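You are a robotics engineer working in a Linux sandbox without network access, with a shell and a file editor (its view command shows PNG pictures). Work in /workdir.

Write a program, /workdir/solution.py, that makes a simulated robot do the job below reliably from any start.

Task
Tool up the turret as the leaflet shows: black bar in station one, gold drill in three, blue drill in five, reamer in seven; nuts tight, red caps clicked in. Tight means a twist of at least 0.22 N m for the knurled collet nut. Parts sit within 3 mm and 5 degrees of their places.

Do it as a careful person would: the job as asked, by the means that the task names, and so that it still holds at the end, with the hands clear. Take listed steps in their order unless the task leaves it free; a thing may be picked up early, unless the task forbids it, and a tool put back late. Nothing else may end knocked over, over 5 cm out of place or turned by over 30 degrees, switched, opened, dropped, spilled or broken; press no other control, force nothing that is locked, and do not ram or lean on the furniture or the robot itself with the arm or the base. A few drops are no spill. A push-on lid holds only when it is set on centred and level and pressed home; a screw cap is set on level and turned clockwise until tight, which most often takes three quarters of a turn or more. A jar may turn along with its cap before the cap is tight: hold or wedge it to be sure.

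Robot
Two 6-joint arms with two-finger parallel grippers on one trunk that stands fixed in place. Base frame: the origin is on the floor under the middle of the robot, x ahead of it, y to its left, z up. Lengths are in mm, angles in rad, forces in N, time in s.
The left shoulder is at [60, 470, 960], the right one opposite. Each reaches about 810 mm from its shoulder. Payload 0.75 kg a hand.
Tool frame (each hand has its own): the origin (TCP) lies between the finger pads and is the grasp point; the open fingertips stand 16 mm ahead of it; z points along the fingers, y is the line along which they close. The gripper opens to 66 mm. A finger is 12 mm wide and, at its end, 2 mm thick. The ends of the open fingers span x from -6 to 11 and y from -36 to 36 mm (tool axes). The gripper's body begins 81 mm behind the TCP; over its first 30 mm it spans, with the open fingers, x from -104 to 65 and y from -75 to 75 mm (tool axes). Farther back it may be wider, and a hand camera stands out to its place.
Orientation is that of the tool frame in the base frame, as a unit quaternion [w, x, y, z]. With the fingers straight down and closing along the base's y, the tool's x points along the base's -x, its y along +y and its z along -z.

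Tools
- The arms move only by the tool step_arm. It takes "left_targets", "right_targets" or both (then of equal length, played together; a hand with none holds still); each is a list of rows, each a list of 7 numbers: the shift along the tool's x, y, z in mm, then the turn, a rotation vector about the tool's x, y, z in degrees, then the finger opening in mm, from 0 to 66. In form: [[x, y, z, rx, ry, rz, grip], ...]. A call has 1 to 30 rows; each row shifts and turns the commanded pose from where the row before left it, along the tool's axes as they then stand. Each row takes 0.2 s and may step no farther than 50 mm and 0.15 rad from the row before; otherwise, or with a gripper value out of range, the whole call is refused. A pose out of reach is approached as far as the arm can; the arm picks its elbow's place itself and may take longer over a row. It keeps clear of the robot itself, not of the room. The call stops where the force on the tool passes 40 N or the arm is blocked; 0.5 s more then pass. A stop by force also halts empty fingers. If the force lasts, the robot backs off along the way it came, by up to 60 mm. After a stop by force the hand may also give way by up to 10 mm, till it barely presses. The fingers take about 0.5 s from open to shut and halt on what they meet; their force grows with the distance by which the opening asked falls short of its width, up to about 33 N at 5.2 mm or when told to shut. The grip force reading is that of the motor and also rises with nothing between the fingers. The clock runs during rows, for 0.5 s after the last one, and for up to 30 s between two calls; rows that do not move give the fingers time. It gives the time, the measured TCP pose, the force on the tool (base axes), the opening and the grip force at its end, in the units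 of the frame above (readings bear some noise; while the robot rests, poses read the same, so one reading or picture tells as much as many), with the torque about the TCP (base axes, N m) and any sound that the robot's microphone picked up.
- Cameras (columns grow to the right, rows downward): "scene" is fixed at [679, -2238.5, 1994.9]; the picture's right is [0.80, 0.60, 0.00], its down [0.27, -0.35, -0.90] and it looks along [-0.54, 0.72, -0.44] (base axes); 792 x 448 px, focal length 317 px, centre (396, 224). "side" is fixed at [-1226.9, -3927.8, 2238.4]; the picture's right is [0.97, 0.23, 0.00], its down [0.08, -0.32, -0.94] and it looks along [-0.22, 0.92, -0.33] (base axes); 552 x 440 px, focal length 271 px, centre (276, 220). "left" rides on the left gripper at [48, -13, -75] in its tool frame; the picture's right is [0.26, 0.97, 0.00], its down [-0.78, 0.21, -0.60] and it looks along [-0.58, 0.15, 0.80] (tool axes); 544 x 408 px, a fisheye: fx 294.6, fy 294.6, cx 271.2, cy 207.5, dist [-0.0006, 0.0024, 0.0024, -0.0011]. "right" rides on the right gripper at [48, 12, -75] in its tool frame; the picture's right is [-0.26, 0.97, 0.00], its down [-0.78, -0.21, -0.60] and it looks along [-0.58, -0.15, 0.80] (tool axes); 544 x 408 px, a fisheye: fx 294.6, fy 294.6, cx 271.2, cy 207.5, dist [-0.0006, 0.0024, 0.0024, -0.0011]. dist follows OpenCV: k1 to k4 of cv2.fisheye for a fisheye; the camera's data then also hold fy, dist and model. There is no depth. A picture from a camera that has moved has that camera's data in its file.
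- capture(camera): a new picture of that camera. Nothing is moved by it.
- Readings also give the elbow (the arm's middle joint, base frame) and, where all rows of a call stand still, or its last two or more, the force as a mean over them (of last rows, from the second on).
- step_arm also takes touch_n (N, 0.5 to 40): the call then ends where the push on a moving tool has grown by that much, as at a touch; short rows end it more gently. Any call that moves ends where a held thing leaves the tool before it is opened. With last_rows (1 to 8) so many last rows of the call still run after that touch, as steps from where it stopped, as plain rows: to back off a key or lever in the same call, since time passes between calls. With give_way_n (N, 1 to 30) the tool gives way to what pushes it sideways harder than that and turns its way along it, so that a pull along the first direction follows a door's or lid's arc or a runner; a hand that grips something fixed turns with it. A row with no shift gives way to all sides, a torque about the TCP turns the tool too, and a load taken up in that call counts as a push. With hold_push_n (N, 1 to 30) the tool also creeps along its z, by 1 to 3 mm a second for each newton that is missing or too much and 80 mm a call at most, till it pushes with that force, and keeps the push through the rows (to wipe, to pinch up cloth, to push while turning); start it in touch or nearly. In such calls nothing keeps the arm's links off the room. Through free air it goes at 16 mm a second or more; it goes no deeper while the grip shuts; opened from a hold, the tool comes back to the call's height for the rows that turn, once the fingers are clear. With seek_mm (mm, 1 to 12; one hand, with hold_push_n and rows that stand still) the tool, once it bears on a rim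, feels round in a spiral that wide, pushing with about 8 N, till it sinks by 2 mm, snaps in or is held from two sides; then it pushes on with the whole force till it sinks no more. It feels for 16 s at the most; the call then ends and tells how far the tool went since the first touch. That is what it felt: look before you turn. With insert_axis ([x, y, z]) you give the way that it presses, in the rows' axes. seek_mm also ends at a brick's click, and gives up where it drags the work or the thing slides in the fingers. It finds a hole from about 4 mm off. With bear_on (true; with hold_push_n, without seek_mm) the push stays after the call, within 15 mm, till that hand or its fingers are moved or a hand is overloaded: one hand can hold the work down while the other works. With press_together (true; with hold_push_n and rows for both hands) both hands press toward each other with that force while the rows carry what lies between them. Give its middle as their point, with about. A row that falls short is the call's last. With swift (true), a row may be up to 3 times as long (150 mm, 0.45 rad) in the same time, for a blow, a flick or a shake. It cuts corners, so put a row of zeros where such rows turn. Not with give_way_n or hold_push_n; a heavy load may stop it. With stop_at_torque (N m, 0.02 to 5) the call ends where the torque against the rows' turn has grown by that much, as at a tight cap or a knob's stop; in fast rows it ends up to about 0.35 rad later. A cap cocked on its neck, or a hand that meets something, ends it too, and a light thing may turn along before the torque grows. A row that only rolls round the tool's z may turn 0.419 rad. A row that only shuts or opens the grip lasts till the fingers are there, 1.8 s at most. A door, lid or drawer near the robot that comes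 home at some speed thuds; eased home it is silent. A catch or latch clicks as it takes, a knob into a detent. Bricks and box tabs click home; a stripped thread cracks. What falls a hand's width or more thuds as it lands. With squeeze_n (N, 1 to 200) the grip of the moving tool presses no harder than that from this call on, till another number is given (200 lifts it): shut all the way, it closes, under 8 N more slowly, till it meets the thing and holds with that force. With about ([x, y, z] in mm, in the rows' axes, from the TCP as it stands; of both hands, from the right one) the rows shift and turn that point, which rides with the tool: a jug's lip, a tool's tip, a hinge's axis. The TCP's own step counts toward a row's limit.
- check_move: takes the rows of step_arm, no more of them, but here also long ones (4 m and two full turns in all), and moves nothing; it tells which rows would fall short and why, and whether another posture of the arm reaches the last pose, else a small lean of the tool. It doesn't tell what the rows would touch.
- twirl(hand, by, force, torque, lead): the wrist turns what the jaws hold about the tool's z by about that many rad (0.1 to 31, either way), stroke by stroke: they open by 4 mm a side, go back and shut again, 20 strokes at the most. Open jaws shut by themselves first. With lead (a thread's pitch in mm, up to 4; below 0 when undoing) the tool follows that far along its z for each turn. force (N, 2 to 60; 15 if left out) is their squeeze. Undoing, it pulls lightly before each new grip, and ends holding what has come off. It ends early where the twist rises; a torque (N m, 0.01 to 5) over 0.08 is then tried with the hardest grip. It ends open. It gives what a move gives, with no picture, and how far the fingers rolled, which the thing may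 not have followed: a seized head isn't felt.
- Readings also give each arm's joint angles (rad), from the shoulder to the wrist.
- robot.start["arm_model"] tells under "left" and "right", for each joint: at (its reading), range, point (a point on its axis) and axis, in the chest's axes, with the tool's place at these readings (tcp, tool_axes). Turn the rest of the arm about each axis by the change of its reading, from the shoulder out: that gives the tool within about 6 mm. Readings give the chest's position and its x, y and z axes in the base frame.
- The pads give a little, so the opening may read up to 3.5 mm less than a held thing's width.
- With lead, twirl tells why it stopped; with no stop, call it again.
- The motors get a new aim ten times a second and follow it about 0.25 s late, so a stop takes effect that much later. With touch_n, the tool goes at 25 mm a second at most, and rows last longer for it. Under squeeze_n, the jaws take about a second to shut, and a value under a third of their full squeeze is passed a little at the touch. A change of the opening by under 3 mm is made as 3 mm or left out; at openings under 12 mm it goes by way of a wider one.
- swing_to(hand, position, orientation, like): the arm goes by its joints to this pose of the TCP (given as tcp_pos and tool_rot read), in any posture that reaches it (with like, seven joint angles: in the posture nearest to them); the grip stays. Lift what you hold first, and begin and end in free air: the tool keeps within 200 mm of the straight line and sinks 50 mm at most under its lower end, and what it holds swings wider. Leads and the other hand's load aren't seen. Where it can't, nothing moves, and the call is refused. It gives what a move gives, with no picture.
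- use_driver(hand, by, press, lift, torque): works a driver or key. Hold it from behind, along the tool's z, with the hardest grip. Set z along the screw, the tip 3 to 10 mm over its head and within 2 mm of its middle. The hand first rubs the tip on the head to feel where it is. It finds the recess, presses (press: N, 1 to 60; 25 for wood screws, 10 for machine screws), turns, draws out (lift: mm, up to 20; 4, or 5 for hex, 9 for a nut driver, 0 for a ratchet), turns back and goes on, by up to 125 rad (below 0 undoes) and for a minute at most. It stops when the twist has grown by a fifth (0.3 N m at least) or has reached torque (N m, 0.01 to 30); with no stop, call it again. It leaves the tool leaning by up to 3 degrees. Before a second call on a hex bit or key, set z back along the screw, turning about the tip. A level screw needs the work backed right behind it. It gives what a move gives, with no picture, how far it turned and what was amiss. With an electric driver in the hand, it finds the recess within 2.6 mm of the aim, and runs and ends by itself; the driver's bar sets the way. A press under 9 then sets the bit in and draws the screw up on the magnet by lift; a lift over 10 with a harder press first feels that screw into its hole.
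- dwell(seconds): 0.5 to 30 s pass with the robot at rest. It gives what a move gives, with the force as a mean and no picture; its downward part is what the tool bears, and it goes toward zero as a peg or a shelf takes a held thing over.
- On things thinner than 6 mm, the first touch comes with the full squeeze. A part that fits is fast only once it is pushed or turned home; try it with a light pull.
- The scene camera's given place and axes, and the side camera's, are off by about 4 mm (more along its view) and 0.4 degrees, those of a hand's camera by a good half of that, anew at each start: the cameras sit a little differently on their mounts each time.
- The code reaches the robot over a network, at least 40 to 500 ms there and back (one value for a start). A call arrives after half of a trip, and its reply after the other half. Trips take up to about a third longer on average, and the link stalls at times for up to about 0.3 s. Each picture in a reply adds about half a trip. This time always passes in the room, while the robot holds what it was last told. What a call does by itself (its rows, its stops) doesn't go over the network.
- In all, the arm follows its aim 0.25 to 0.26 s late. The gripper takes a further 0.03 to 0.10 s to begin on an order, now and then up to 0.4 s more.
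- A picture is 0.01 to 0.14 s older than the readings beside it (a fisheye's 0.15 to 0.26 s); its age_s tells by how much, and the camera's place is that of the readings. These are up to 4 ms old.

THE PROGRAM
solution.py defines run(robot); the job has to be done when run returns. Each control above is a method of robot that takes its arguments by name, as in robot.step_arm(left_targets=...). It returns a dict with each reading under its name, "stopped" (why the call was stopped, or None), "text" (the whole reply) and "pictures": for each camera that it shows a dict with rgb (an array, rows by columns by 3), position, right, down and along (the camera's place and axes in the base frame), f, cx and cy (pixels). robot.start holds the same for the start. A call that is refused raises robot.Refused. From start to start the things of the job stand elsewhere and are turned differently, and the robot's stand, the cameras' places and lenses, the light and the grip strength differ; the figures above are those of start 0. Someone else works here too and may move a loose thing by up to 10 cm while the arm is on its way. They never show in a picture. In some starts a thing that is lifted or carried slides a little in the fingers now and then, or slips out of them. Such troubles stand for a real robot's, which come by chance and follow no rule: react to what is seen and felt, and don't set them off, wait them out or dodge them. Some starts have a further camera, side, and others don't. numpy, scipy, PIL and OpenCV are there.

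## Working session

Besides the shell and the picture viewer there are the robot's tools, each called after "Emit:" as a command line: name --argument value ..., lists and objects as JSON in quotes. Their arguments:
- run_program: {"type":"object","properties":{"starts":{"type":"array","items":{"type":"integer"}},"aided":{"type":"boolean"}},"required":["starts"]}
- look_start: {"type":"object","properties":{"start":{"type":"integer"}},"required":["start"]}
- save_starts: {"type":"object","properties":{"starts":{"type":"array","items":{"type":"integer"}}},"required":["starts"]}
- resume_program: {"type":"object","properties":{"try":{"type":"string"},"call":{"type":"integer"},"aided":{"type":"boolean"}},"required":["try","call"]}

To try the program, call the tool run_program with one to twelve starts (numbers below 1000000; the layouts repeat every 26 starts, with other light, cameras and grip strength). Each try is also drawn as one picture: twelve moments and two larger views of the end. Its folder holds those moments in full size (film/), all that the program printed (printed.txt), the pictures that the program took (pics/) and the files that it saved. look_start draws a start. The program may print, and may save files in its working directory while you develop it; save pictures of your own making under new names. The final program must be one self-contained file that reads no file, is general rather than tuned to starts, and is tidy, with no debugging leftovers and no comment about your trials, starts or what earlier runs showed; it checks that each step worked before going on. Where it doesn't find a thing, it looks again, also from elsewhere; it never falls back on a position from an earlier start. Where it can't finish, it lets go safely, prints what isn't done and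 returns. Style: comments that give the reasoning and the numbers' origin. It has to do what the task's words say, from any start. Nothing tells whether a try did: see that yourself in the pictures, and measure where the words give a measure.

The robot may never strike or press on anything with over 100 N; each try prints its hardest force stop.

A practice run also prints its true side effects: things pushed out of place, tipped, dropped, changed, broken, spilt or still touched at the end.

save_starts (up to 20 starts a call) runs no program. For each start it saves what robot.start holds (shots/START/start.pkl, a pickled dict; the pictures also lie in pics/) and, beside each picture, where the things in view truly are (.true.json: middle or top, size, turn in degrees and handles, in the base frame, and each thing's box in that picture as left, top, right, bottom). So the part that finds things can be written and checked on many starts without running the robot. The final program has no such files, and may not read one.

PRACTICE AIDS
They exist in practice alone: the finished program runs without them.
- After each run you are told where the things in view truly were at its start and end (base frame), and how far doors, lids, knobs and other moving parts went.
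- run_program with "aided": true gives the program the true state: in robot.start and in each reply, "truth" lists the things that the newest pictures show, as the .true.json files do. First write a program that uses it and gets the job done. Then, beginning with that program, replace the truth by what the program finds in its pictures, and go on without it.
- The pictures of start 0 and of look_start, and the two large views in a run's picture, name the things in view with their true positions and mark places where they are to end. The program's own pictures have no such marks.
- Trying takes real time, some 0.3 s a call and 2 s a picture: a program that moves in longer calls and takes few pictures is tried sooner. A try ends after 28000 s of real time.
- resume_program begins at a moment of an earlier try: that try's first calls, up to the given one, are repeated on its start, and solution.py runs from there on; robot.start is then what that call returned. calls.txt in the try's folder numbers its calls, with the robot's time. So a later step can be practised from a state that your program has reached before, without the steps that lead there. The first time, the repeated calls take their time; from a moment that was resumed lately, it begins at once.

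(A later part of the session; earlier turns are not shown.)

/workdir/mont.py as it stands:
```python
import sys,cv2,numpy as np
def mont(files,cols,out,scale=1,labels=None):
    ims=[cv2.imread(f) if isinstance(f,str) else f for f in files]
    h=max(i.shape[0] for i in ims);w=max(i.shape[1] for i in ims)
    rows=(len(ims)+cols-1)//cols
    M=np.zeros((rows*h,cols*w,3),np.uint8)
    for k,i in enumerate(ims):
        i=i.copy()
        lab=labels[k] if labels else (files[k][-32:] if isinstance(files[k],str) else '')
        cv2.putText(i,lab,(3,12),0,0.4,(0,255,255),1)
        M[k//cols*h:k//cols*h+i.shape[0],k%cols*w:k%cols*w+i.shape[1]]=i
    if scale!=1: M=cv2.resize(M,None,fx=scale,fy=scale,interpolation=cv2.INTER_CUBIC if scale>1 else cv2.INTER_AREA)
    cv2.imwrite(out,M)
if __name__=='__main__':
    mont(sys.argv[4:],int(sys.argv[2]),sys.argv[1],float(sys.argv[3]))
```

```bash
cd /workdir && cat src/i_plan.py src/k_job.py
```

```text
# ---------------------------------------------------------------------------- choosing a grasp
BACK_OFF = 42.0  # from this far back along the fingers the hand has the part in view and is clear
LEG_COST = 7.0  # what setting a part down on the way and taking it anew counts against a plan


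class Hold:
    """A way to hold a part: the hand, its lean against the part's axis and the height gripped.

    pad is the point of the tool that is put on the axis, 6 mm short of the fingertips as a rule.
    """

    def __init__(self, hand, lean, height, depth=10.0):
        self.hand, self.lean, self.height, self.pad = hand, lean, height, np.array([3.5, 0.0, depth])
        self.key = (hand, round(lean, 3), round(height, 1), round(depth, 1))

    @staticmethod
    def of(hand, grasp):
        """The hold that a part has with this pose in the tool."""
        axis = grasp.R[:, 2]
        height = (np.array([3.5, 0.0, 10.0]) - grasp.p) @ axis
        hold = Hold(hand, math.atan2(-axis[0], -axis[2]), height)
        hold.pad = grasp(UP * height)
        return hold

    def tool(self, pose, spin):
        """The tool's pose on a part, coming at it from the side that spin gives."""
        R = aimed(spin, self.lean)
        return pose @ Pose(UP * self.height - R @ self.pad, R)


class Mouth:
    """A narrow place on a part's way down: where its foot is then, and the part, if any, that forms it."""

    def __init__(self, point, part=None, guides=True):
        self.point, self.part = point, part
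        self.guides = guides  # whether it leads the part on to its seat


def lift_to_clear(kind, pose, solids):
    """How far the part has to go up to be well clear of all round it; the arm sags by up to 10 mm."""
    balls = placed(kind.balls, pose)
    return 12.0 + next((up for up in range(10, 130, 5) if clearance(balls + [0, 0, up, 0], solids, 9.0) >= 9.0), 130)


class Site:
    """A place where a part rests or is to rest, and the mouth, if any, that it has to pass to get there."""

    def __init__(self, kind, pose, solids, mouth=None):
        # A turned part looks the same from all sides. With its x axis in the upright plane, the
        # spins 0 and pi are those at which the fingers close level.
        axis = pose.R[:, 2]
        self.pose = Pose(pose.p, about_z(heading(axis)) @ about_y(angle_between(UP, axis)))
        self.kind, self.solids, self.mouth = kind, solids, mouth
        self.options = {}

    @cached_property
    def lift(self):
        return lift_to_clear(self.kind, self.pose, self.solids)

    def nearby(self, reach):
        return [solid for solid in self.solids if norm(solid.centre - self.pose.p) < solid.reach + reach]


def backed_off(tool, distance=BACK_OFF):
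    return tool.shifted(-distance * tool.R[:, 2])


def jaw_rooms(kind, height):
    """Openings for coming at a part: with 8 mm to spare on each side, or 4 where it is crowded."""
    width = 2 * kind.radius_at(height)
    return [min(OPEN, width + 16), width + 8]


def strain(q):
    """What speaks against a posture: a straight elbow or wrist, and joints near their ends."""
    return (max(0.0, 0.9 - q[2]) * 8 + max(0.0, 0.6 - q[4]) * 10 + 0.8 * abs(q[3])
            + max(0.0, 0.25 - joint_room(q)) * 10)


class Approach:
    """How a hand comes at a site: from which side, and with the jaws how far open."""

    def __init__(self, cost, spin, opening):
        self.cost, self.spin, self.opening = cost, spin, opening


def postures_for(rig, hand, poses):
    """The postures for poses that follow each other, or None if the arm cannot take them all."""
    postures = []
    for pose in poses:
        q = rig.calibration.joints(hand, pose)
        if joint_room(q) <= 0 or (postures and np.abs(q - postures[0]).max() > 0.9):
            return None
        postures.append(q)
    return postures


def best_approach(rig, hold, site):
    """The best way to come at a site with this hold, or None."""
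    if hold.key in site.options:
        return site.options[hold.key]
    hand, reachable = hold.hand, []
    outward = unit(site.pose.p - SHOULDER[hand])
    for spin in np.arange(0, 360, 10) * DEG:
        tool = hold.tool(site.pose, spin)
        if tool.R[2, 2] > 0.05 or abs(tool.R[2, 1]) > 0.55 or tool.R[:, 2] @ outward < -0.55:
            continue
        poses = [tool, tool.shifted(UP * site.lift), backed_off(tool)]
        postures = postures_for(rig, hand, poses)
        if postures:
            reachable.append((max(strain(q) for q in postures) + 4 * abs(tool.R[2, 1]), spin, poses, postures))
    best, solids = None, site.nearby(330)
    for effort, spin, (tool, lifted, back), postures in sorted(reachable, key=lambda option: option[0]):
        for rank, opening in enumerate(jaw_rooms(site.kind, hold.height)):
            cost, own = effort + 4 * rank, hand_balls(hand, opening)
            if (best and cost >= best.cost) or clearance(placed(own, tool), solids, 1.0) < 0.5:
                continue
            # The fingertips end just over what the part stands on; the room to the sides is what counts.
            swept = [tool.shifted(6 * UP), backed_off(tool, BACK_OFF / 2), back, tool.shifted(UP * site.lift / 2), lifted]
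            arm = link_balls(links(hand, postures[0])[1])
            gap = clearance(np.vstack([placed(own, pose) for pose in swept] + [arm]), solids, 7.0)
            cost += 2.5 * (7.0 - gap)
            if gap > 1.0 and (best is None or cost < best.cost):
                best = Approach(cost, spin, opening)
    site.options[hold.key] = best
    return best


class Leg:
    """One carry: a hold that suits both the site it starts from and the one it ends at."""

    def __init__(self, cost, hold, source, target, taking):
        self.cost, self.hold, self.source, self.target, self.taking = cost, hold, source, target, taking


@lru_cache(maxsize=None)
def holds_of(kind):
    """All holds with what speaks against each, best first.

    At a lean of about 30 degrees the camera sees both the part's foot and the hole under it. The
    grip by the very tips is for thin things that lie flat.
    """
    holds = [(abs(lean - 30) * 3 * DEG + 4 * (lean < 10) + 2 * rank + 5 * (depth > 10), Hold(hand, lean * DEG, height, depth))
             for lean in range(-150, 151, 10) for rank, height in enumerate(kind.grips) for hand in HANDS
             for depth in ((10.0, 13.2) if kind in TOOLS else (10.0,))]
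    return sorted(holds, key=lambda pair: pair[0])


def best_leg(rig, source, target, limit=math.inf):
    """The best single carry between two sites that costs less than the limit, or None."""
    best = None
    for cost, hold in holds_of(source.kind):
        if cost >= limit:
            break
        # The site that has been asked about more often has the answer at hand.
        first, second = sorted((source, target), key=lambda site: -len(site.options))
        one = best_approach(rig, hold, first)
        two = one and cost + one.cost < limit and best_approach(rig, hold, second)
        if two and cost + one.cost + two.cost < limit:
            limit = cost + one.cost + two.cost
            best = Leg(limit, hold, source, target, source.options[hold.key])
    return best


def free_places(bench, solids, room, lying):
    """Level places with that much room round them, well apart, those nearest to both arms first."""
    points = bench(ground_grid(np.arange(-180, 200, 10.0), np.arange(-540, 541, 10.0))).reshape(-1, 3)
    level = level_under(points, bench)
    points[:, 2] += level
    ring = np.array([flat(a) for a in np.arange(8) * math.pi / 4])
    good = (level_under(points[:, None] + 24 * ring, bench) == level[:, None]).all(1) & (level < (1 if lying else 50))
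    for _, _, holes, radius in RACKS.values():
        for hole in holes:
            good &= np.linalg.norm((points - bench([*hole, 0]))[:, :2], axis=1) > radius + 22
    for solid in solids:
        for height in (12.0, 45.0):
            under = isinstance(solid, Prism) and solid.name in ("table", *RACKS)
            good &= (solid.distance(points + UP * height) > room) | (under and solid.high <= level)
    points, places = points[good], []
    while len(points):
        farthest = np.max([np.linalg.norm(points - shoulder, axis=1) for shoulder in SHOULDER.values()], 0)
        places.append(points[farthest.argmin()])
        points = points[np.linalg.norm(points - places[-1], axis=1) > 75]
    return places


def standing_rests(kind, bench, solids, slots):
    """Sites where the part can be stood on the way; a tool needs one of the slots (mouth and depth) for that."""
    if kind in TOOLS:
        sites = [Site(kind, Pose(mouth.point - UP * depth), solids, mouth) for mouth, depth in slots]
        return [site for site in sites if clearance(np.array([[*(site.mouth.point + 12 * UP), 1]]), solids) > 1]
    return [Site(kind, Pose(place), solids) for place in free_places(bench, solids, kind.radius + 20, False)[:10]]


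def lying_rests(kind, bench, solids):
    return [Site(kind, kind.resting(kind.lying_axis(a * DEG), place), solids)
            for place in free_places(bench, solids, kind.length / 2 + 22, True)[:9] for a in range(0, 360, 30)]


def taking_cost(rig, site):
    """What speaks against the best way to take a part from the site."""
    least = math.inf
    for cost, hold in holds_of(site.kind):
        approach = cost < least and best_approach(rig, hold, site)
        least = min(least, cost + approach.cost) if approach else least
    return least


def first_leg(rig, source, target, slots, limit=math.inf):
    """The cost of the best way from source to target, and its first carry; or None.

    Where no one hold suits both sites, the part is set down on the way: upright to change hands,
    lying to be turned round or over.
    """
    kind, bench = source.kind, rig.calibration.bench
    leg = best_leg(rig, source, target, limit)
    best = leg and (leg.cost, leg)

    def bound():
        return best[0] if best else limit

    if bound() < LEG_COST + 2 or taking_cost(rig, source) > bound():
        return best
    standing = standing_rests(kind, bench, source.solids, slots)
    onward = {site: best_leg(rig, site, target, bound() - LEG_COST) for site in standing}
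    for site in standing:
        leg = onward[site] and best_leg(rig, source, site, bound() - LEG_COST - onward[site].cost)
        if leg:
            best = leg.cost + LEG_COST + onward[site].cost, leg
    if bound() < 25 or angle_between(source.pose.R[:, 2], UP) < 30 * DEG:
        return best
    standing = sorted((site for site in standing if onward[site]), key=lambda site: onward[site].cost)[:3]
    for site in lying_rests(kind, bench, source.solids):
        leg = best_leg(rig, source, site, bound() - LEG_COST - 2)
        for end, rest in [(target, 0.0)] + [(via, LEG_COST + onward[via].cost) for via in standing] if leg else []:
            second = best_leg(rig, site, end, bound() - LEG_COST - leg.cost - rest)
            if second:
                best = leg.cost + LEG_COST + second.cost + rest, leg
    return best


# ------------------------------------------------------------------------------------ the job
class Step:
    """One part's place in the turret: how deep its foot goes into the station, or into an earlier part."""

    def __init__(self, kind, number, depth, into=None, over=None):
        self.kind, self.number, self.depth, self.into, self.over = kind, number, depth, into, over
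        self.part = None
        self.done = self.clicked = False
        self.failures = 0
        self.shunned = []

    def __str__(self):
        return f"the {self.kind.name} of station {self.number}"

    @property
    def ready(self):
        return all(step.done for step in (self.into, self.over) if step)

    def mouth(self, bench):
        if self.into is None:
            return Mouth(bench(station(self.number)))
        below = self.into.part
        return Mouth((below.pose if below else self.into.pose(bench))(UP * self.into.kind.length), below)

    def pose(self, bench):
        return Pose(self.mouth(bench).point - UP * self.depth)

    def is_home(self, bench, pose):
        """Whether a part with this pose is down in its seat; a nut may also be anywhere on its thread."""
        height = pose.p[2] - self.pose(bench).p[2]
        return -2.2 - THREAD_LENGTH * (self.kind is NUT) < height < 2.2

    def accept(self, part):
        self.part, part.step = part, self

    def site(self, bench, solids):
        mouth = self.mouth(bench)
        if self.over:
            # The nut is narrowest at its top, which meets the tool's end when the foot is this far past it.
            mouth = Mouth(self.over.part.pose(UP * (self.over.kind.length - 20)), self.over.part, guides=False)
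        return Site(self.kind, self.pose(bench), solids, mouth)


def leaflet_steps():
    """The steps in the leaflet's order. The depths are those of the parts' shanks and bores."""
    caps = [Step(CAP, number, 14.5) for number in (2, 4, 6, 8)]
    holders = [Step(COLLET_HOLDER, number, 36.5) for number in (7, 3)]
    collets = [Step(COLLET, holder.number, 25.0, holder) for holder in holders]
    tools = [Step(kind, collet.number, 38.0, collet) for kind, collet in zip((REAMER, GOLD_DRILL), collets)]
    nuts = [Step(NUT, holder.number, 3.0, holder, tool) for holder, tool in zip(holders, tools)]
    borers = [Step(BORING_HOLDER, number, 36.5) for number in (5, 1)]
    sleeves = [Step(SLEEVE, borer.number, 29.0, borer) for borer in borers]
    bars = [Step(kind, sleeve.number, 39.0, sleeve) for kind, sleeve in zip((BLUE_DRILL, BLACK_BAR), sleeves)]
    return caps + holders + collets + tools + nuts + borers + sleeves + bars


MOST_FAILURES = 7
AWKWARD = 7.0  # a taking cost above this means a stretched arm or little room


class Job:
    def __init__(self, robot):
        self.rig = Rig(robot)
        self.scout = Scout(self.rig)
        self.steps = leaflet_steps()
        self.carry = None
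        self.lost = 0  # parts that a thorough search has not brought to light

    @property
    def loose(self):
        return [part for part in self.scout.parts if not part.step]

    def slots(self):
        """Where a tool can stand, as mouth and depth: in its rack, or in a collet or sleeve that is still empty."""
        bench, depth = self.scout.bench, RACKS["tool rack"][1] - TOOL_SLOTS[0][2]
        return [(Mouth(bench(slot + UP * depth)), depth) for slot in TOOL_SLOTS] + [
            (step.mouth(bench), step.depth) for step in self.steps if step.kind in TOOLS and step.ready and not step.part]

    def source(self, part, more=()):
        return Site(part.kind, part.pose, self.scout.solids([part]) + list(more))

    def fit_at(self, step, views, highest):
        """The best fit of the step's part on its axis, from its seat up to that much higher."""
        pose, solids = step.pose(self.scout.bench), self.scout.solids([step.part, self.carry and self.carry.part])
        doubt = np.diag(spread([0.8, 0.8, 2.0], 1.0) ** 2)
        fits = [Fit(step.kind, pose.shifted(UP * up), doubt, views, solids)
                for up in np.arange(-THREAD_LENGTH * (step.kind is NUT), highest, 3.0)]
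        return max(fits, key=lambda fit: fit.merit + 0.08 * step.is_home(self.scout.bench, fit.pose))

    def review(self, step, views):
        """Brings what is known about a step's place up to date."""
        scout, part = self.scout, step.part
        if not step.ready:
            gone = True
        elif part:
            near = views_of(part.middle, views, scout.solids([part]))
            fit = near and scout.refit(part, near, SEATED)
            gone = fit and fit.count > 80 and fit.merit < 0.2
        else:
            gone, near = False, views_of(step.mouth(scout.bench).point + 10 * UP, views, scout.solids())
            fit = near and step.kind in scout.missing() and self.fit_at(step, near, step.depth + 6)
            if fit and fit.merit > SURE:
                scout.parts.append(Part(step.kind, fit.pose))
                if step.is_home(scout.bench, fit.pose) and (step.clicked or step.kind is not CAP):
                    step.accept(scout.parts[-1])
        if part and gone:
            scout.parts.remove(part)
            step.part, step.done = None, False

    def take_stock(self):
        """Finds all the parts anew; while some are missing, it looks again from elsewhere."""
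        scout, views, self.carry = self.scout, [], None
        for distance, swing in ((320, 0.0), (270, 0.5), (250, -0.5)):
            views += scout.survey(distance, swing)
            scout.find_leaflet(views)
            scout.parts = [part for part in scout.parts if part.step]
            for step in self.steps:
                self.review(step, views)
            scout.find_loose(views, [Pose(mouth.point - UP * depth) for mouth, depth in self.slots()])
            if len(scout.missing()) <= self.lost:
                break
        self.lost = len(scout.missing())

    def move(self, part, leg):
        self.carry = Carry(self.scout, part, leg.hold)
        self.carry.take(leg.source, leg.taking)
        self.carry.put(leg.target, leg.target.options[leg.hold.key])

    def set_aside(self, part):
        """Moves a part to where it can still be taken when the turret is complete."""
        bench, best = self.scout.bench, None
        source = self.source(part)
        built = source.solids + [rod for step in self.steps for rod in step.kind.rods(step.pose(bench))]
        for site in standing_rests(part.kind, bench, built, self.slots()):
            later = taking_cost(self.rig, site)
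            way = later < AWKWARD and first_leg(self.rig, source, site, [], best[0] - later if best else math.inf)
            best = (way[0] + later, way[1]) if way else best
        if best:
            self.move(part, best[1])
        return bool(best)

    def make_way(self, step):
        """Moves aside the parts that lie on the step's place, or that it would put out of reach."""
        pose = step.pose(self.scout.bench)
        balls, rods = placed(step.kind.balls, pose), step.kind.rods(pose)
        for part in self.loose:
            if norm((part.middle - pose.p)[:2]) < 8 and part.kind is step.kind:
                continue
            if min(clearance(balls + [0, 0, up, 0], part.solids()) for up in (0, 20, 40)) < 4:
                if not self.set_aside(part):
                    raise Trouble(f"a {part.kind.name} is in the way")
            elif norm((part.middle - pose.p)[:2]) < 230 and part.kind not in TOOLS:
                after = taking_cost(self.rig, self.source(part, rods))
                if after > AWKWARD and after > taking_cost(self.rig, self.source(part)) + 0.5:
                    self.set_aside(part)

    def fetch(self, step):
        """Brings the handiest part of its kind to the step's place."""
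        scout = self.scout
        for _ in range(4):
            best, parts = None, [part for part in self.loose if part.kind is step.kind]
            # One that is already part of the way in is the one to go on with.
            for part in [part for part in parts if norm((part.middle - step.pose(scout.bench).p)[:2]) < 8] or parts:
                target = step.site(scout.bench, scout.solids([part]))
                target.options.update({key: None for key in step.shunned})
                way = first_leg(self.rig, self.source(part), target, self.slots(), best[0] if best else math.inf)
                best = (*way, part, target) if way else best
            if best is None:
                step.shunned.clear()
                raise Trouble("there is no way to fetch it")
            _, leg, part, target = best
            try:
                self.move(part, leg)
            finally:
                if self.carry.site is target:
                    # Should it come to another try, that one will be with another hold.
                    step.shunned.append(leg.hold.key)
                    step.clicked = self.carry.clicked
            if leg.target is target:
                return part
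        raise Trouble("it is still on its way")

    def do(self, step):
        scout = self.scout
        if step.part is None:
            self.make_way(step)
            part = self.fetch(step)
            fit = self.fit_at(step, [scout.look(self.carry.hand)], 13)
            part.pose = fit.pose
            if fit.merit < PRESENT or not step.is_home(scout.bench, fit.pose):
                raise Trouble("it is not seen in its seat")
            if step.kind is CAP and not step.clicked:
                raise Trouble("it has not clicked in")
            step.accept(part)
        if step.kind is NUT:
            run_down(scout, step.part, step.pose(scout.bench).shifted(-UP * THREAD_LENGTH))
            hands = plan_tightening(scout, step.part, step.into.part)
            if hands is None:
                raise Trouble("there is no room for both hands")
            tighten(*hands)
        step.done = True

    def free_hand(self, hand):
        """Puts down what the hand holds, or lets go of what it grips."""
        rig, arm = self.rig, self.rig.arms[hand]
        for _ in range(3):
            if arm.load and self.carry.holds:
                try:
                    self.carry.put_away(self.slots())
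                except Trouble as trouble:
                    print(f"Putting down the {self.carry.kind.name}: {trouble}.")
        if arm.load and self.carry.holds:
            self.carry.lower(self.scout.bench.p[2])
        if arm.load or arm.grip == 0:
            let_go(rig, hand, arm.opening + 14)

    def withdraw(self):
        """Gets both hands empty and out of the way; returns whether that worked."""
        for attempt in range(4):
            try:
                for hand in HANDS:
                    self.free_hand(hand)
                for hand in HANDS[::(-1) ** attempt]:
                    if attempt > 1:
                        self.rig.glide(hand, backed_off(self.rig.tool(hand), 15).shifted(15 * UP), rest=1)
                    self.scout.park(hand)
                return True
            except Trouble as trouble:
                print(f"Withdrawing: {trouble}.")
        return False

    def work(self):
        """Does the steps in their order. After any trouble the whole bench is looked over again."""
        known, checked, mishaps = False, False, 0
        while mishaps < 6:
            step = None
            try:
                if not self.scout.calibrated:
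                    self.scout.find_bench()
                if not known:
                    self.take_stock()
                    known = True
                step = next((step for step in self.steps
                             if step.ready and not step.done and step.failures < MOST_FAILURES), None)
                if step:
                    checked = False
                    self.do(step)
                elif checked:
                    return
                else:
                    views, checked, self.carry = self.scout.round_turret(), True, None
                    for other in self.steps:
                        self.review(other, views)
                    known = len(self.scout.missing()) <= self.lost
            except Trouble as trouble:
                print(f"At {step}: {trouble}." if step else f"Looking round: {trouble}.")
                if step:
                    step.failures += 1
                else:
                    mishaps += 1
                known = False
                mishaps += not self.withdraw()


def run(robot):
    job = Job(robot)
    job.work()
    job.withdraw()
    left = [str(step) for step in job.steps if not step.done]
    print("Not done: " + "; ".join(left) + "." if left else "The turret is tooled up.")
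```

```bash
cd /workdir && cat src/j_hands.py
```

```text
# --------------------------------------------------------------------------- handling the parts
LOOKING_HEIGHT = 18.0  # with the foot this far over a mouth, the camera sees both
ENTRY_TRIES = 4


def grip_width(kind, hold):
    """The widest that the part is along the fingers' ends, which reach 6 mm past the pad."""
    return 2 * max(kind.radius_at(z) for z in np.clip(hold.height + np.array([-3, 0, 3]), 0, kind.length))


def giving(hand, q, point):
    """The way that a point of the tool gives when pushed straight up, for each mm that it rises."""
    J = jacobian(hand, q, forward(hand, q)(point))[:3]
    way = (J * [1, 1, 1, 3, 3, 3]) @ J[2]  # the wrist's joints are about three times as soft
    return way / way[2]


def close_on(rig, kind, hold, tool):
    """Comes in from the backed-off pose and shuts the fingers on the part."""
    hand = hold.hand
    # Each move starts from where the last one truly ended, so short ones keep to the line.
    for distance in (28, 12):
        rig.glide(hand, backed_off(tool, distance), rest=1)
    rig.settle(hand, tool, hold.pad, (1.0, 1.2), 4)
    rig.set_grip(hand, 0)
    # The pads give by up to 3.5 mm.
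    if not -4.5 < rig.arms[hand].opening - grip_width(kind, hold) < 2.5:
        raise Trouble(f"the fingers did not close on the {kind.name}")


def let_go(rig, hand, opening):
    """Opens and backs off along the fingers."""
    rig.relax(hand)
    rig.set_grip(hand, opening)
    rig.arms[hand].load = None
    tool = rig.tool(hand)
    for distance in (12, BACK_OFF):
        rig.glide(hand, backed_off(tool, distance), rest=1)


class Carry:
    """One part in one hand, from taking it to letting it go."""

    def __init__(self, scout, part, hold):
        self.scout, self.rig, self.part, self.hold = scout, scout.rig, part, hold
        self.hand, self.arm, self.kind = hold.hand, scout.rig.arms[hold.hand], part.kind
        self.view = None  # the newest one; it tells what the arm's readings are off by hereabouts
        self.site = self.approach = None
        self.clicks = self.rig.clicks

    @property
    def clicked(self):
        return self.rig.clicks > self.clicks

    @property
    def holds(self):
        return self.arm.opening > self.kind.radius_at(0) / 2

    def take(self, site, approach):
        scout, rig, part, hand, hold = self.scout, self.rig, self.part, self.hand, self.hold
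        scout.park(OTHER[hand])
        views = [scout.look_at(hand, part.middle, 250)]
        if views[0]:
            scout.check_unmoved(views[0])
        rig.set_grip(hand, approach.opening)
        scout.travel(hand, rig.calibration.joints(hand, backed_off(hold.tool(site.pose, approach.spin))), rest=2)
        self.view = scout.look(hand)
        scout.check_unmoved(self.view)
        scout.confirm(part, [view for view in views + [self.view] if view])
        moved = Pose(part.pose.p, turn_onto(site.pose.R[:, 2], part.pose.R[:, 2]) @ site.pose.R)
        close_on(rig, self.kind, hold, scout.for_arm(self.view, hold.tool(moved, approach.spin)))
        # Shutting has centred the part between the fingers and squared it to them.
        grasp = rig.tool(hand).inv() @ scout.for_arm(self.view, part.pose)
        axis, pad = grasp.R[:, 2], grasp(UP * hold.height)
        part.grasp = grasp.turned(turn_onto(axis, axis * [1, 0, 1]), pad).shifted(-pad * [0, 1, 0])
        part.pose, self.arm.load = None, part
        self.rise(site.lift)
        self.look()

    def rise(self, height):
        """Goes straight up; the load's weight takes some millimetres off the first moves."""
        start = self.rig.tool(self.hand)
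        for up in np.r_[np.arange(8, height, 16), height, height]:
            if self.rig.tool(self.hand).p[2] < start.p[2] + up - 3:
                self.rig.glide(self.hand, start.shifted(UP * up))

    def look(self):
        """Takes a picture and finds how the part sits in the fingers."""
        part = self.part
        view = self.view = self.scout.look(self.hand)
        if not self.holds:
            raise Trouble(f"the {self.kind.name} has left the fingers")
        pose, solids = view.tool @ part.grasp, self.scout.solids()
        R = np.kron(np.eye(2), view.tool.R)
        # Between the pads it can slide and pivot, but hardly leave their middle plane.
        doubt = R @ np.diag(spread([1.5, 0.5, 1.5], [1.5, 3, 1.5]) ** 2) @ R.T
        fit = Fit(self.kind, pose, doubt, [view], solids, (8, 5, 3, 2))
        if fit.agrees < 0.5:
            pad, axis = view.tool(self.hold.pad), pose.R[:, 2]
            slid = [pose.shifted(slide * axis).turned(turn(view.tool.R[:, 1] * pivot * DEG), pad)
                    for slide in range(-15, 16, 5) for pivot in range(-32, 33, 8)]
            best = max((Fit(self.kind, start, 4 * doubt, [view], solids, (8, 5, 3, 2)) for start in slid),
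                       key=lambda other: other.agrees)
            fit = best if best.agrees > max(0.45, fit.agrees + 0.12) else fit
        if fit.agrees > 0.35:
            part.grasp = view.tool.inv() @ fit.pose
        view.blockers += part.solids(view.tool @ part.grasp)
        return fit

    def tool_for(self, foot):
        """The tool's pose that has the part's foot there and its axis as the site wants it."""
        grasp, R = self.part.grasp, self.hold.tool(self.site.pose, self.approach.spin).R
        R = turn_onto(R @ grasp.R[:, 2], self.site.pose.R[:, 2]) @ R
        return self.scout.for_arm(self.view, Pose(foot - R @ grasp.p, R))

    def foot(self):
        """Where the part's foot is by the arm's readings."""
        return self.scout.for_arm(self.view, Pose(np.zeros(3))).inv()(self.rig.tool(self.hand)(self.part.grasp.p))

    def fits(self, site):
        """Plans the way to a site for the hold as it now is."""
        self.hold = Hold.of(self.hand, self.part.grasp)
        self.site, self.approach = site, best_approach(self.rig, self.hold, site)
        return self.approach is not None

    def put(self, site, approach):
        """Brings the part to the site and lets it go there."""
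        held = Hold.of(self.hand, self.part.grasp)
        self.site, self.approach = site, approach
        if (abs(held.lean - self.hold.lean) > 5 * DEG or abs(held.height - self.hold.height) > 4) and not self.fits(site):
            raise Trouble(f"the {self.kind.name} has shifted too far in the fingers")
        foot = site.pose.p
        self.scout.travel(self.hand, self.rig.calibration.joints(self.hand, self.tool_for(foot + UP * site.lift)), rest=1)
        if site.mouth:
            self.enter(site.mouth)
        if not (site.mouth and site.mouth.guides):
            self.hover(foot)
            self.feel_down(self.find_mouth(site.mouth, foot) if site.mouth else foot, 0.0, 0)
        self.lower(foot[2])
        if self.kind is CAP and site.mouth:
            self.click_in()
        self.part.pose = Pose(foot, site.pose.R)
        let_go(self.rig, self.hand, self.approach.opening)

    def put_away(self, slots):
        """Sets the part down wherever that is easiest with the hold that it has."""
        bench, solids = self.scout.bench, self.scout.solids()
        self.rig.relax(self.hand)
        self.rise(lift_to_clear(self.kind, self.rig.tool(self.hand) @ self.part.grasp, solids))
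        self.look()
        self.hold = Hold.of(self.hand, self.part.grasp)
        for sites in (standing_rests(self.kind, bench, solids, slots), lying_rests(self.kind, bench, solids)):
            sites = [site for site in sites if best_approach(self.rig, self.hold, site)]
            if sites:
                site = min(sites, key=lambda other: other.options[self.hold.key].cost)
                return self.put(site, site.options[self.hold.key])
        raise Trouble(f"there is no place for the {self.kind.name}")

    def find_mouth(self, mouth, point):
        """Where a point on a mouth's axis truly is: the part that forms it has some play in its own seat."""
        if mouth.part is None:
            return point
        fit = self.scout.refit(mouth.part, [self.view], SEATED)
        return (fit.pose @ mouth.part.pose.inv())(point) if fit.agrees > PRESENT else point

    def hover(self, point):
        """Brings the foot to where the camera sees both it and the point below, and looks."""
        self.rig.relax(self.hand)
        goal = point + UP * LOOKING_HEIGHT
        # Short moves keep to the line. The last one goes down, as will all that follow.
        for up in np.arange(max(self.foot()[2] - goal[2] - 14, 10), 7, -14):
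            self.rig.glide(self.hand, self.tool_for(goal + UP * up), rest=1)
        self.rig.glide(self.hand, self.tool_for(goal), rest=1)
        axis = self.part.grasp.R[:, 2]
        self.look()
        if angle_between(axis, self.part.grasp.R[:, 2]) > 1.5 * DEG:
            self.rig.glide(self.hand, self.tool_for(goal), rest=1)

    def sink(self, move):
        """A step down. As long as the foot follows, it bears on nothing, and the command has no lead."""
        before = self.foot()[2]
        self.rig.shift(self.hand, move)
        if self.foot()[2] < before + min(0.5 * move[2], -1.2):
            self.arm.aim = None

    def feel_down(self, point, depth, rubs):
        """Steers the foot down to a point and tells whether it got that much deeper.

        The joints stick and slip, so the foot comes down about a millimetre off, which is what the
        chamfers only just catch. Where it lands on the rim, it is rubbed round there with some 4 N,
        in a spiral that slowly widens to meet what the picture had wrong.
        """
        rubbed = 0
        for _ in range(rubs + 24):
            foot, lead = self.foot(), self.arm.lead
            if foot[2] < point[2] - depth + 1:
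                return True
            bears = lead[2] < (-8 if foot[2] < point[2] + 3 else -16)
            rubbed += bears
            if rubbed > rubs or norm(lead[:2]) > 10:
                break
            aim = point + 0.55 * math.sqrt(max(rubbed - 3, 0)) * flat(2.4 * rubbed)
            down = 0.0 if bears else np.clip((foot[2] - point[2]) / 3, 2.5, 5)
            self.sink(np.r_[(0.8 if bears else 0.5) * (aim - foot)[:2], -down])
        return False

    def enter(self, mouth):
        """Gets the foot into a mouth."""
        for _ in range(ENTRY_TRIES):
            self.hover(mouth.point)
            if self.feel_down(self.find_mouth(mouth, mouth.point), 5.0, 12):
                return
        raise Trouble(f"the {self.kind.name} does not go in")

    def lower(self, level):
        """Goes on down till the part bears on something, as a rule with its foot on that level."""
        for _ in range(24):
            left, lead = self.foot()[2] - level, -self.arm.lead[2]
            if lead > (5 if left < 2.5 else 14) or left < -10:
                return
            self.sink(-UP * np.clip(left - lead, 3, 10))

    def click_in(self):
        """Presses till the cap snaps in. The soft joints give the 15 to 20 N when led 10 to 30 mm deeper."""
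        for _ in range(10):
            if self.clicked or norm(self.arm.force) > 34:
                return
            self.rig.shift(self.hand, -4 * giving(self.hand, self.arm.q, self.part.grasp.p))


# ------------------------------------------------------------------------------------ the nuts
PITCH, THREAD_LENGTH = 1.5, 6.0  # the nut comes down by this much in a turn, and in all
NUT_GRIP, FLANGE_GRIP = 15.0, 46.0
SPIN_STEP = 10 * DEG


def stances(rig, hold, site, opening):
    """For each spin round the site: what speaks against holding it so, and the posture; or None."""
    own, solids, found = hand_balls(hold.hand, opening), site.nearby(330), []
    for spin in np.arange(36) * SPIN_STEP:
        tool = hold.tool(site.pose, spin)
        postures = postures_for(rig, hold.hand, [tool, backed_off(tool)])
        gap = -1.0
        if postures:
            swept = [placed(own, backed_off(tool, distance)) for distance in (0, BACK_OFF / 2, BACK_OFF)]
            gap = clearance(np.vstack(swept + [link_balls(links(hold.hand, postures[0])[1])]), solids, 7.0)
        found.append((strain(postures[0]) + 2.5 * (7.0 - gap), postures[0]) if gap > 1.5 else None)
    return found


def arcs(found, count):
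    """The runs of that many stances that the arm can swing through: (first index, cost of the worst)."""
    for first in range(36):
        run = [found[(first + k) % 36] for k in range(count)]
        if all(run) and all(np.abs(a[1] - b[1]).max() < 0.5 for a, b in zip(run, run[1:])):
            yield first, max(cost for cost, _ in run)


class Spanner:
    """One hand on the nut or on its holder, swinging round their axis."""

    def __init__(self, scout, part, hold, spin, opening):
        self.scout, self.rig, self.part, self.hold = scout, scout.rig, part, hold
        self.hand, self.spin, self.opening = hold.hand, spin, opening
        self.view = None

    def tool(self, spin, sunk=0.0):
        tool = self.hold.tool(Pose(self.part.pose.p - UP * sunk), spin)
        return self.scout.for_arm(self.view, tool) if self.view else tool

    def arrive(self):
        self.rig.set_grip(self.hand, self.opening)
        self.scout.travel(self.hand, self.rig.calibration.joints(self.hand, backed_off(self.tool(self.spin))), rest=2)
        self.view = self.scout.look(self.hand)
        close_on(self.rig, self.part.kind, self.hold, self.tool(self.spin))

    def swing(self, first, last, sunk=(0.0, 0.0), pressing=False):
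        count = math.ceil(abs(last - first) / (7 * DEG))
        path = [self.rig.calibration.joints(self.hand, self.tool(spin, depth))
                for spin, depth in np.linspace((first, sunk[0]), (last, sunk[1]), count + 1)[1:]]
        if any(joint_room(q) < -0.07 for q in path):
            raise Trouble(f"the {self.hand} arm cannot swing round the {self.part.kind.name}")
        self.rig.follow(self.hand, path, rest=1, pressing=pressing)

    def grip_anew(self, spin, sunk=0.0):
        """Opens, swings back from that spin to where the stroke begins, and shuts again."""
        self.rig.relax(self.hand)
        self.rig.set_grip(self.hand, self.opening)
        self.swing(spin, self.spin, (sunk, sunk))
        self.rig.settle(self.hand, self.tool(self.spin, sunk), self.hold.pad, (1.2, 1.2), 3)
        self.rig.set_grip(self.hand, 0)

    def twist(self):
        """The torque about the axis that the hand feels, in N m, counter-clockwise."""
        arm = self.rig.arms[self.hand]
        return (arm.moment + cross((self.rig.tool(self.hand).p - self.part.pose.p) / 1000, arm.force))[2]

    def leave(self):
        let_go(self.rig, self.hand, self.opening)


def run_down(scout, nut, seat):
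    """Turns the nut down its thread with one hand, in strokes as long as there is room for."""
    rig, opening, best = scout.rig, 56.0, None
    site = Site(NUT, seat, scout.solids([nut]))
    for hold in (Hold(hand, lean * DEG, NUT_GRIP) for hand in HANDS for lean in range(0, 71, 10)):
        found = stances(rig, hold, site, opening)
        for count in (4, 6, 9, 13, 19, 25):
            for first, cost in arcs(found, count):
                # Each stroke is one more chance to jog the nut, so few long ones are better.
                cost += 36 / (count - 1)
                if best is None or cost < best[0]:
                    best = cost, hold, (first + count - 1) * SPIN_STEP, (count - 1) * SPIN_STEP
    if best is None:
        raise Trouble("there is no room to turn the nut")
    _, hold, spin, stroke = best
    scout.park(OTHER[hold.hand])
    spanner, left = Spanner(scout, nut, hold, spin, opening), max(nut.pose.p[2] - seat.p[2], 0.0)
    spanner.arrive()
    # The holder is dragged along by up to a tenth of each stroke.
    count = math.ceil(1.1 * left / PITCH * 2 * math.pi / stroke) + 1
    sunk = np.minimum(np.arange(count + 1) * PITCH * stroke / (2 * math.pi), left)
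    for k in range(count):
        if k:
            spanner.grip_anew(spin - stroke, sunk[k])
        # Bearing down a little lets the thread take.
        spanner.swing(spin, spin - stroke, (sunk[k] + 1.0, sunk[k + 1] + 1.5))
    spanner.leave()
    nut.pose = seat


def plan_tightening(scout, nut, holder):
    """A hand on the nut and one on the holder's flange, with room for one of them to turn by 30 degrees.

    Returns the one that turns and the one that holds; or None.
    """
    rig, solids, options = scout.rig, scout.solids([nut, holder]), {}
    for hand in HANDS:
        for part, height in ((nut, NUT_GRIP), (holder, FLANGE_GRIP)):
            site = Site(part.kind, Pose(part.pose.p), solids)
            for lean in range(20, 81, 10):
                hold = Hold(hand, lean * DEG, height)
                found = stances(rig, hold, site, 2 * part.kind.radius + 14)
                for count in (1, 4):
                    options.setdefault((hand, part, count), []).extend(
                        (cost, hold, [found[(first + k) % 36][1] for k in range(count)], first * SPIN_STEP)
                        for first, cost in arcs(found, count))
    pairs = [(a[0] + b[0] + 3 * math.cos(a[3] + 1.5 * SPIN_STEP - b[3]), turned, a, held, b)
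             for hand in HANDS for turned, held in ((nut, holder), (holder, nut))
             for a in options[hand, turned, 4] for b in options[OTHER[hand], held, 1]]
    best = None
    for cost, turned, a, held, b in sorted(pairs, key=lambda pair: pair[0])[:1500]:
        if best and cost > best[0]:
            break
        other = [Balls("other arm", rig.balls(b[1].hand, b[2][0], OPEN))]
        gap = min(clearance(rig.balls(a[1].hand, q, OPEN), other, 14.0) for q in (a[2][0], a[2][-1]))
        if gap > 3 and (best is None or cost + 14 - gap < best[0]):
            best = cost + 14 - gap, turned, a, held, b
    if best is None:
        return None
    _, turned, a, held, b = best
    # The nut is turned clockwise, or else the holder against the clock.
    return (Spanner(scout, turned, a[1], a[3] + 3 * SPIN_STEP * (turned is nut), 2 * turned.kind.radius + 14),
            Spanner(scout, held, b[1], b[3], 2 * held.kind.radius + 14))


def tighten(turner, keeper):
    """Turns till both hands feel a firm twist.

    The joints' friction makes up to 0.3 N m of each reading, so 0.22 is asked for three times over.
    """
    way = -1 if turner.part.kind is NUT else 1
    for spanner in sorted((turner, keeper), key=lambda spanner: spanner.part.kind is NUT):
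        spanner.arrive()
    for stroke in range(20):
        if stroke:
            turner.grip_anew(turner.spin + way * 30 * DEG)
        for angle in np.arange(0, 30, 3) * DEG:
            turner.swing(turner.spin + way * angle, turner.spin + way * (angle + 3 * DEG), pressing=True)
            if -way * turner.twist() > 0.8 and way * keeper.twist() > 0.45:
                turner.leave()
                keeper.leave()
                return
    raise Trouble("the nut does not get tight")
```

```bash
cd /workdir && cat xlog.py dev.py t30.py
```

```text
import pickle,time
np.set_printoptions(precision=1,suppress=True,linewidth=200)
LOGF=open('log.txt','w')
ROBOT=[None]
def log(*a): print(*a,file=LOGF,flush=True)
class Spy:
    def __init__(s,robot): s._r=robot; s.start=robot.start; s.Refused=robot.Refused; s.n=0; s.last=robot.start; s.truth=[]; s.O=None; ROBOT[0]=s; s.moves=[]
    def __getattr__(s,name):
        def f(**k):
            r=getattr(s._r,name)(**k); s.n+=1; s.last=r
            if name=='capture': s.truth=r.get('truth') or []
            if r.get('stopped') or r.get('heard'): log('      !!',s.n,r.get('stopped'),r.get('heard'))
            if s.O is None:
                d=[t for t in s.truth if t['name']=='twist drill']
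                if d: d=d[0]['centre'];s.O=np.array([round((d[0]-60)/5)*5,round((d[1]+192.5)/10)*10,740.])
            return r
        return f
SAVED=[];SERVO=[]
def wrap_method(cls,name):
    def deco(fn):
        old=getattr(cls,name)
        setattr(cls,name,lambda self,*a,**k: fn(old,self,*a,**k))
    return deco
def P2(p): return None if p is None else (p.p,p.R)
def P1(p): return None if p is None else Pose(*p)
@wrap_method(Scout,'look')
def _(old,self,hand):
    v=old(self,hand);B=self.bench.inv();R=ROBOT[0];load=self.rig.arms[hand].load
    pic=dict(R.last['pictures'][hand]);pic['jpg']=cv2.imencode('.jpg',pic.pop('rgb'),[cv2.IMWRITE_JPEG_QUALITY,96])[1]
    SAVED.append(dict(hand=hand,pic=pic,q=v.q,opening=v.opening,anchored=v.anchored,camera=P2(B@v.camera),
        mount=P2(self.calibration.mounts[hand]),bench=P2(self.bench),call=R.n,truth=R.truth,O=R.O,
        parts=[(p.kind.name,P2(B@p.pose)) for p in self.parts if p.pose],held=(load.kind.name,P2(load.grasp)) if load else None,
        other=B(v.blockers[0].points) if v.blockers else None,otherr=v.blockers[0].radii if v.blockers else None))
    v.index=len(SAVED)-1
    return v
def save_views(): pickle.dump(SAVED,open('views.pkl','wb'));pickle.dump(SERVO,open('servo.pkl','wb'))
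KN={'boring holder':BORING_HOLDER,'collet holder':COLLET_HOLDER,'reducing sleeve':SLEEVE,'spring collet':COLLET,'knurled collet nut':NUT,'blanking cap':CAP,'twist drill':GOLD_DRILL,'boring bar':BLACK_BAR,'reamer':REAMER,'short spot drill':BLUE_DRILL}
KINDS={k.name:k for k in KN.values()}
def vs_truth(sc,kind,pose):
    R=ROBOT[0]
    c=[t for t in R.truth if KN.get(t['name']) is kind]
    if not c or R.O is None: return ''
    p=sc.bench.inv()(pose(UP*kind.length/2))+R.O
    t=min(c,key=lambda t:norm(t['centre']-p));return 'T%s t%d/%d y%d'%(np.array(t['centre'])-p,t['tilt'],angle_between(pose.R[:,2],UP)/DEG+.5,t['yaw'])
@wrap_method(Rig,'follow')
def _(old,self,hand,path,*a,**k):
    arm=self.arms[hand];q0,aim,way=arm.q.copy(),arm.aim,arm.way.copy()
    try: old(self,hand,path,*a,**k)
    finally: SERVO.append(dict(hand=hand,q0=q0,aim=aim,way0=way,way=arm.way.copy(),goal=path[-1],n=len(path),q=arm.q.copy(),k=k,call=ROBOT[0].n,F=arm.force,M=arm.moment,load=arm.load and arm.load.kind.name))
@wrap_method(Scout,'confirm')
def _(old,self,part,views):
    p0=part.pose;stands=angle_between(part.pose.R[:,2],UP)<.5*DEG
    f=self.refit(part,views,STANDING if stands else np.diag(spread([2,2,1],3)**2))
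    log('  confirm v',[v.index for v in views],[int(v.anchored) for v in views],'a%.2f c%.2f'%(f.agrees,f.coloured),'d',f.pose.p-p0.p,vs_truth(self,part.kind,f.pose))
    old(self,part,views)
@wrap_method(Carry,'take')
def _(old,self,site,ap):
    log('TAKE',self.kind.name,self.hand,'lean %.0f h%.0f spin %.0f open %.0f cost %.1f'%(self.hold.lean/DEG,self.hold.height,ap.spin/DEG,ap.opening,ap.cost),self.scout.bench.inv()(site.pose.p),'lift',site.lift,'call',ROBOT[0].n,'t',self.rig.reply['time'])
    old(self,site,ap)
@wrap_method(Carry,'put')
def _(old,self,site,ap):
    log(' PUT',self.scout.bench.inv()(site.pose.p),'spin %.0f cost %.1f'%(ap.spin/DEG,ap.cost),'lift',site.lift,'w',self.arm.opening,'call',ROBOT[0].n)
    old(self,site,ap)
@wrap_method(Carry,'look')
def _(old,self,*a):
    g=self.part.grasp;f=old(self,*a);g2=self.part.grasp;v=self.view
    log('  look%s v%d%s'%('@' if a else '',v.index,'' if v.anchored else '(free)'),'a%.2f n%d'%(f.agrees,f.count),'dfoot',v.tool.R@(g2.p-g.p),'dax %.1f'%(angle_between(g.R[:,2],g2.R[:,2])/DEG),'corr',self.scout.for_arm(v,v.tool).p-v.tool.p,
        *(['off',(v.tool@g2).p-self.site.mouth.point] if a else []),vs_truth(self.scout,self.kind,v.tool@g2))
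    SAVED[-1]['held']=(self.kind.name,P2(g2))
    return f
@wrap_method(Carry,'find_mouth')
def _(old,self,m,pt):
    p=old(self,m,pt)
    if m.part: log('  mouth',p-pt,'a%.2f'%self.scout.refit(m.part,[self.view],SEATED).agrees,vs_truth(self.scout,m.part.kind,m.part.pose.shifted(p-pt)))
    return p
TRACE=[None]
@wrap_method(Rig,'shift')
def _(old,self,hand,move):
    old(self,hand,move)
    if TRACE[0]: TRACE[0]()
def traced(name,ref):
    @wrap_method(Carry,name)
    def _(old,self,*a):
        out=[]
        def f():
            m=self.foot()-ref(self,*a);out.append('%.1f,%.1f,%.1f(%.0f)'%(*m,self.arm.lead[2]))
        f();TRACE[0]=f;r=None
        try: r=old(self,*a)
        finally: TRACE[0]=None;log('   '+name,r,' '.join(out),'F',self.arm.force,'lead',self.arm.lead,'call',ROBOT[0].n)
        return r
traced('feel_down',lambda s,p,*a:p);traced('lower',lambda s,*a:s.site.pose.p);traced('click_in',lambda s:s.site.pose.p)
@wrap_method(Job,'fit_at')
def _(old,self,step,views,*a):
    f=old(self,step,views,*a)
    if len(views)==1 or f.merit>.4: log(' AT',step,'v',[v.index for v in views],'a%.2f c%.2f n%d'%(f.agrees,f.coloured,f.count),self.scout.bench.inv()(f.pose.p)-station(step.number)*[1,1,0],'home',step.is_home(self.scout.bench,f.pose),vs_truth(self.scout,step.kind,f.pose),'t',self.rig.reply['time'])
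    return f
@wrap_method(Job,'review')
def _(old,self,step,views):
    if step.part and step.ready:
        near=views_of(step.part.middle,views,self.scout.solids([step.part]));f=near and self.scout.refit(step.part,near,SEATED)
        if f: REV.append('%s%d %.2f/%d'%(step.kind.name[:3],step.number,f.merit,f.count))
    old(self,step,views)
    if step is self.steps[-1]: log('REVIEW',' '.join(REV));REV.clear()
REV=[]
@wrap_method(Job,'take_stock')
def _(old,self):
    old(self);log('STOCK missing',[k.name for k in self.scout.missing()],'odd',[(p.kind.name,self.scout.bench.inv()(p.middle).round(),round(angle_between(p.pose.R[:,2],UP)/DEG)) for p in self.loose if angle_between(p.pose.R[:,2],UP)>3*DEG],'call',ROBOT[0].n)
@wrap_method(Job,'set_aside')
def _(old,self,part):
    log('ASIDE',part.kind.name);r=old(self,part);log('ASIDE',r);return r
_print=print
def print(*a,**k):
    if 'file' in k: return _print(*a,**k)
    _print(*a,**k);log('PRINT',*a,'call',ROBOT[0].n)
@wrap_method(Spanner,'arrive')
def _(old,self):
    log('SPANNER',self.hand,self.part.kind.name,'lean %.0f spin %.0f'%(self.hold.lean/DEG,self.spin/DEG),'call',ROBOT[0].n);old(self)
    log('   ',vs_truth(self.scout,self.part.kind,self.part.pose),'w',self.rig.arms[self.hand].opening)
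SP={}
@wrap_method(Spanner,'swing')
def _(old,self,a,b,*r,**k):
    old(self,a,b,*r,**k);SP[self.hand]=self;arm=self.rig.arms[self.hand]
    if arm.grip==0:
        o=self.rig.arms[OTHER[self.hand]];tw=(o.moment+cross((self.rig.tool(o.hand).p-self.part.pose.p)/1000,o.force))[2]
        log('   swing %.0f>%.0f'%(a/DEG,b/DEG),'got %.1f'%(wrap(heading(self.rig.tool(self.hand).R[:,1])-heading(self.tool(b).R[:,1]))/DEG),self.rig.tool(self.hand)(self.hold.pad)-self.tool(b)(self.hold.pad),'F',arm.force,'tw %.2f'%self.twist(),*(['other %.2f'%tw,o.force] if o.grip==0 else []))
def dump_state(job,tag):
    sc=job.scout;c=sc.calibration;R=ROBOT[0]
    st=dict(x=c.x,guess=c.guess,doubt=c.doubt,bench=P2(c.bench),sight=[(h,q,P2(s),i) for h,q,s,i in c.sightings],ms=[(h,P2(m),i) for h,m,i in c.mount_sightings],
      parts=[(p.kind.name,P2(p.pose),P2(p.grasp),job.steps.index(p.step) if p.step else None) for p in sc.parts],leaflet=P2(sc.leaflet),wood=sc.wood,O=R.O,done=[s.done for s in job.steps],
      arms={h:(a.way,a.grip,sc.parts.index(a.load) if a.load else None) for h,a in sc.rig.arms.items()})
    pickle.dump(st,open(f'state_{tag}.pkl','wb'));log('STATE',tag,'call',R.n,'t',sc.rig.reply['time'])
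def load_state(job,path):
    sc=job.scout;st=pickle.load(open(path,'rb'));c=sc.calibration
    c.x,c.guess,c.doubt=st['x'],st['guess'],st['doubt'];c.sightings=[(h,q,P1(s),i) for h,q,s,i in st['sight']];c.mount_sightings=[(h,P1(m),i) for h,m,i in st['ms']]
    c.bench=P1(st['bench']);c.update();sc.parts=[]
    for n,p,g,k in st['parts']:
        part=Part(KINDS[n],P1(p));part.grasp=P1(g);sc.parts.append(part)
        if k is not None: part.step=job.steps[k];part.step.part=part
    for s,d in zip(job.steps,st['done']): s.done=s.clicked=d
    sc.calibrated=True
    sc.leaflet=P1(st['leaflet']);sc.wood=st['wood'];ROBOT[0].O=st['O']
    for h,(w,g,l) in st['arms'].items():
        a=sc.rig.arms[h];a.way,a.grip,a.load=w,g,None if l is None else sc.parts[l]
@wrap_method(Job,'do')
def _(old,self,step):
    dump_state(self,str(self.steps.index(step))+'x'*step.failures);old(self,step)
import glob,pickle,sys,time,json
for f in sorted(glob.glob('/workdir/src/*.py')): exec(compile(open(f).read(),f,'exec'))
from mont import mont
np.set_printoptions(precision=2,suppress=True,linewidth=200)
def given(p): return Pose(p['position'],Rotation.from_matrix(np.array([p['right'],p['down'],p['along']]).T).as_matrix())
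def mounts_of(S): return {h:forward(h,np.array(S['arm_model'][h]['at'])[REAL_JOINTS]).inv()@given(S['pictures'][h]) for h in HANDS}
def load(run):
    L=pickle.load(open(f'runs/{run}/log.pkl','rb'));S=L[0][2];M=mounts_of(S);V=[]
    for n,k,r in L:
        for h,p in r['pictures'].items():
            if h in HANDS:
                q=np.array(r[h+'_joint angles'])[REAL_JOINTS]
                v=View(h,p,q,r[h+'_gripper_width']);v.given=given(p);v.reply=r;V.append(v)
    return S,M,V
def draw(v,E=None,cam=None,s=1.8,gamma=1,mask=False,col=(0,255,0)):
    im=cv2.resize((255*(v.rgb[...,::-1]/255)**gamma).astype(np.uint8),None,fx=s,fy=s,interpolation=cv2.INTER_CUBIC)
    if mask:
        m=cv2.resize(v.free*255,im.shape[1::-1]);im[cv2.Canny(m,50,100)>0]=(0,0,255)
    if E is not None: dots(im,v,E.points,cam,s,col)
    return im
def dots(im,v,X,cam=None,s=1.8,col=(0,255,0)):
    for u in (v.project(X,cam)+.5)*s-.5:
        if np.abs(u).max()<5000: cv2.circle(im,(int(round(u[0]*8)),int(round(u[1]*8))),6,col,-1,cv2.LINE_AA,3)
def views(run):
    out=[]
    for d in pickle.load(open(f'runs/{run}/views.pkl','rb')):
        d['pic']=dict(d['pic'],rgb=cv2.imdecode(d['pic']['jpg'],1)) if 'jpg' in d['pic'] else d['pic'];v=View(d['hand'],d['pic'],d['q'],d['opening']);v.mount=Pose(*d['mount']);v.place(Pose(*d['camera']),v.mount);v.mask_fingers(v.mount);v.anchored=d['anchored'];v.d=d
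        v.blockers=[Balls('o',np.c_[d['other'],d['otherr']])] if d.get('other') is not None else []
        out.append(v)
    return out
def crop(v,c,half=45,size=300,gamma=.8):
    """virtual pinhole looking at c, upright"""
    z=unit(c-v.camera.p);x=unit(cross(z,UP)) if abs(z[2])<.999 else np.array([0,1.,0]);y=cross(z,x)
    g=(np.arange(size)+.5)/size*2*half-half
    P=c+g[None,:,None]*x+g[:,None,None]*y
    im=sample(v.rgb,v.project(P),cv2.INTER_CUBIC)
    d=norm(c-v.camera.p)
    def pr(X):
        Y=X-v.camera.p;k=d/(Y@z);return (np.stack([Y@x*k,Y@y*k],-1)+half)/(2*half)*size-.5
    return (255*(im[...,::-1]/255)**gamma).astype(np.uint8).copy(),pr
def pts(im,U,col=(0,255,0),r=5):
    for u in U:
        if np.abs(u).max()<5000: cv2.circle(im,(int(round(u[0]*8)),int(round(u[1]*8))),r,col,-1,cv2.LINE_AA,3)
KN={'boring holder':BORING_HOLDER,'collet holder':COLLET_HOLDER,'reducing sleeve':SLEEVE,'spring collet':COLLET,'knurled collet nut':NUT,'blanking cap':CAP,'twist drill':GOLD_DRILL,'boring bar':BLACK_BAR,'reamer':REAMER,'short spot drill':BLUE_DRILL}
def truth_of(V):
    T={(t['name'],tuple(t['centre'])):t for v in V for t in v.d['truth'] or []}
    d=[t for t in T.values() if t['name']=='twist drill'][0]['centre']
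    O=np.array([round((d[0]-60)/5)*5,round((d[1]+192.5)/10)*10,740.])
    return [dict(t,c=np.array(t['centre'])-O,kind=KN.get(t['name']),foot=t['foot_top_z'][0]-740) for t in T.values()]
from dev import *
V=views(sys.argv[1]);ims=[]
for i in map(int,sys.argv[2:]):
    v=V[i];im=draw(v,s=1.4,gamma=.8)
    for n,p in v.d['parts']:
        k=[k for k in KIT if k.name==n][0];E=k.edges(Pose(*p),v.camera.p,4.0);dots(im,v,E.points,s=1.4)
    if v.d['held']:
        k=[k for k in KIT if k.name==v.d['held'][0]][0];E=k.edges(v.tool@Pose(*v.d['held'][1]),v.camera.p,2.0);dots(im,v,E.points,s=1.4,col=(255,255,0))
    cv2.putText(im,str(i),(10,30),0,1,(0,255,255),2);ims.append(im)
if len(ims)>1 and len(ims)%2: ims.append(ims[0]*0)
cv2.imwrite('v/a.png',ims[0] if len(ims)==1 else np.vstack([np.hstack(ims[k:k+2]) for k in range(0,len(ims),2)]))
```

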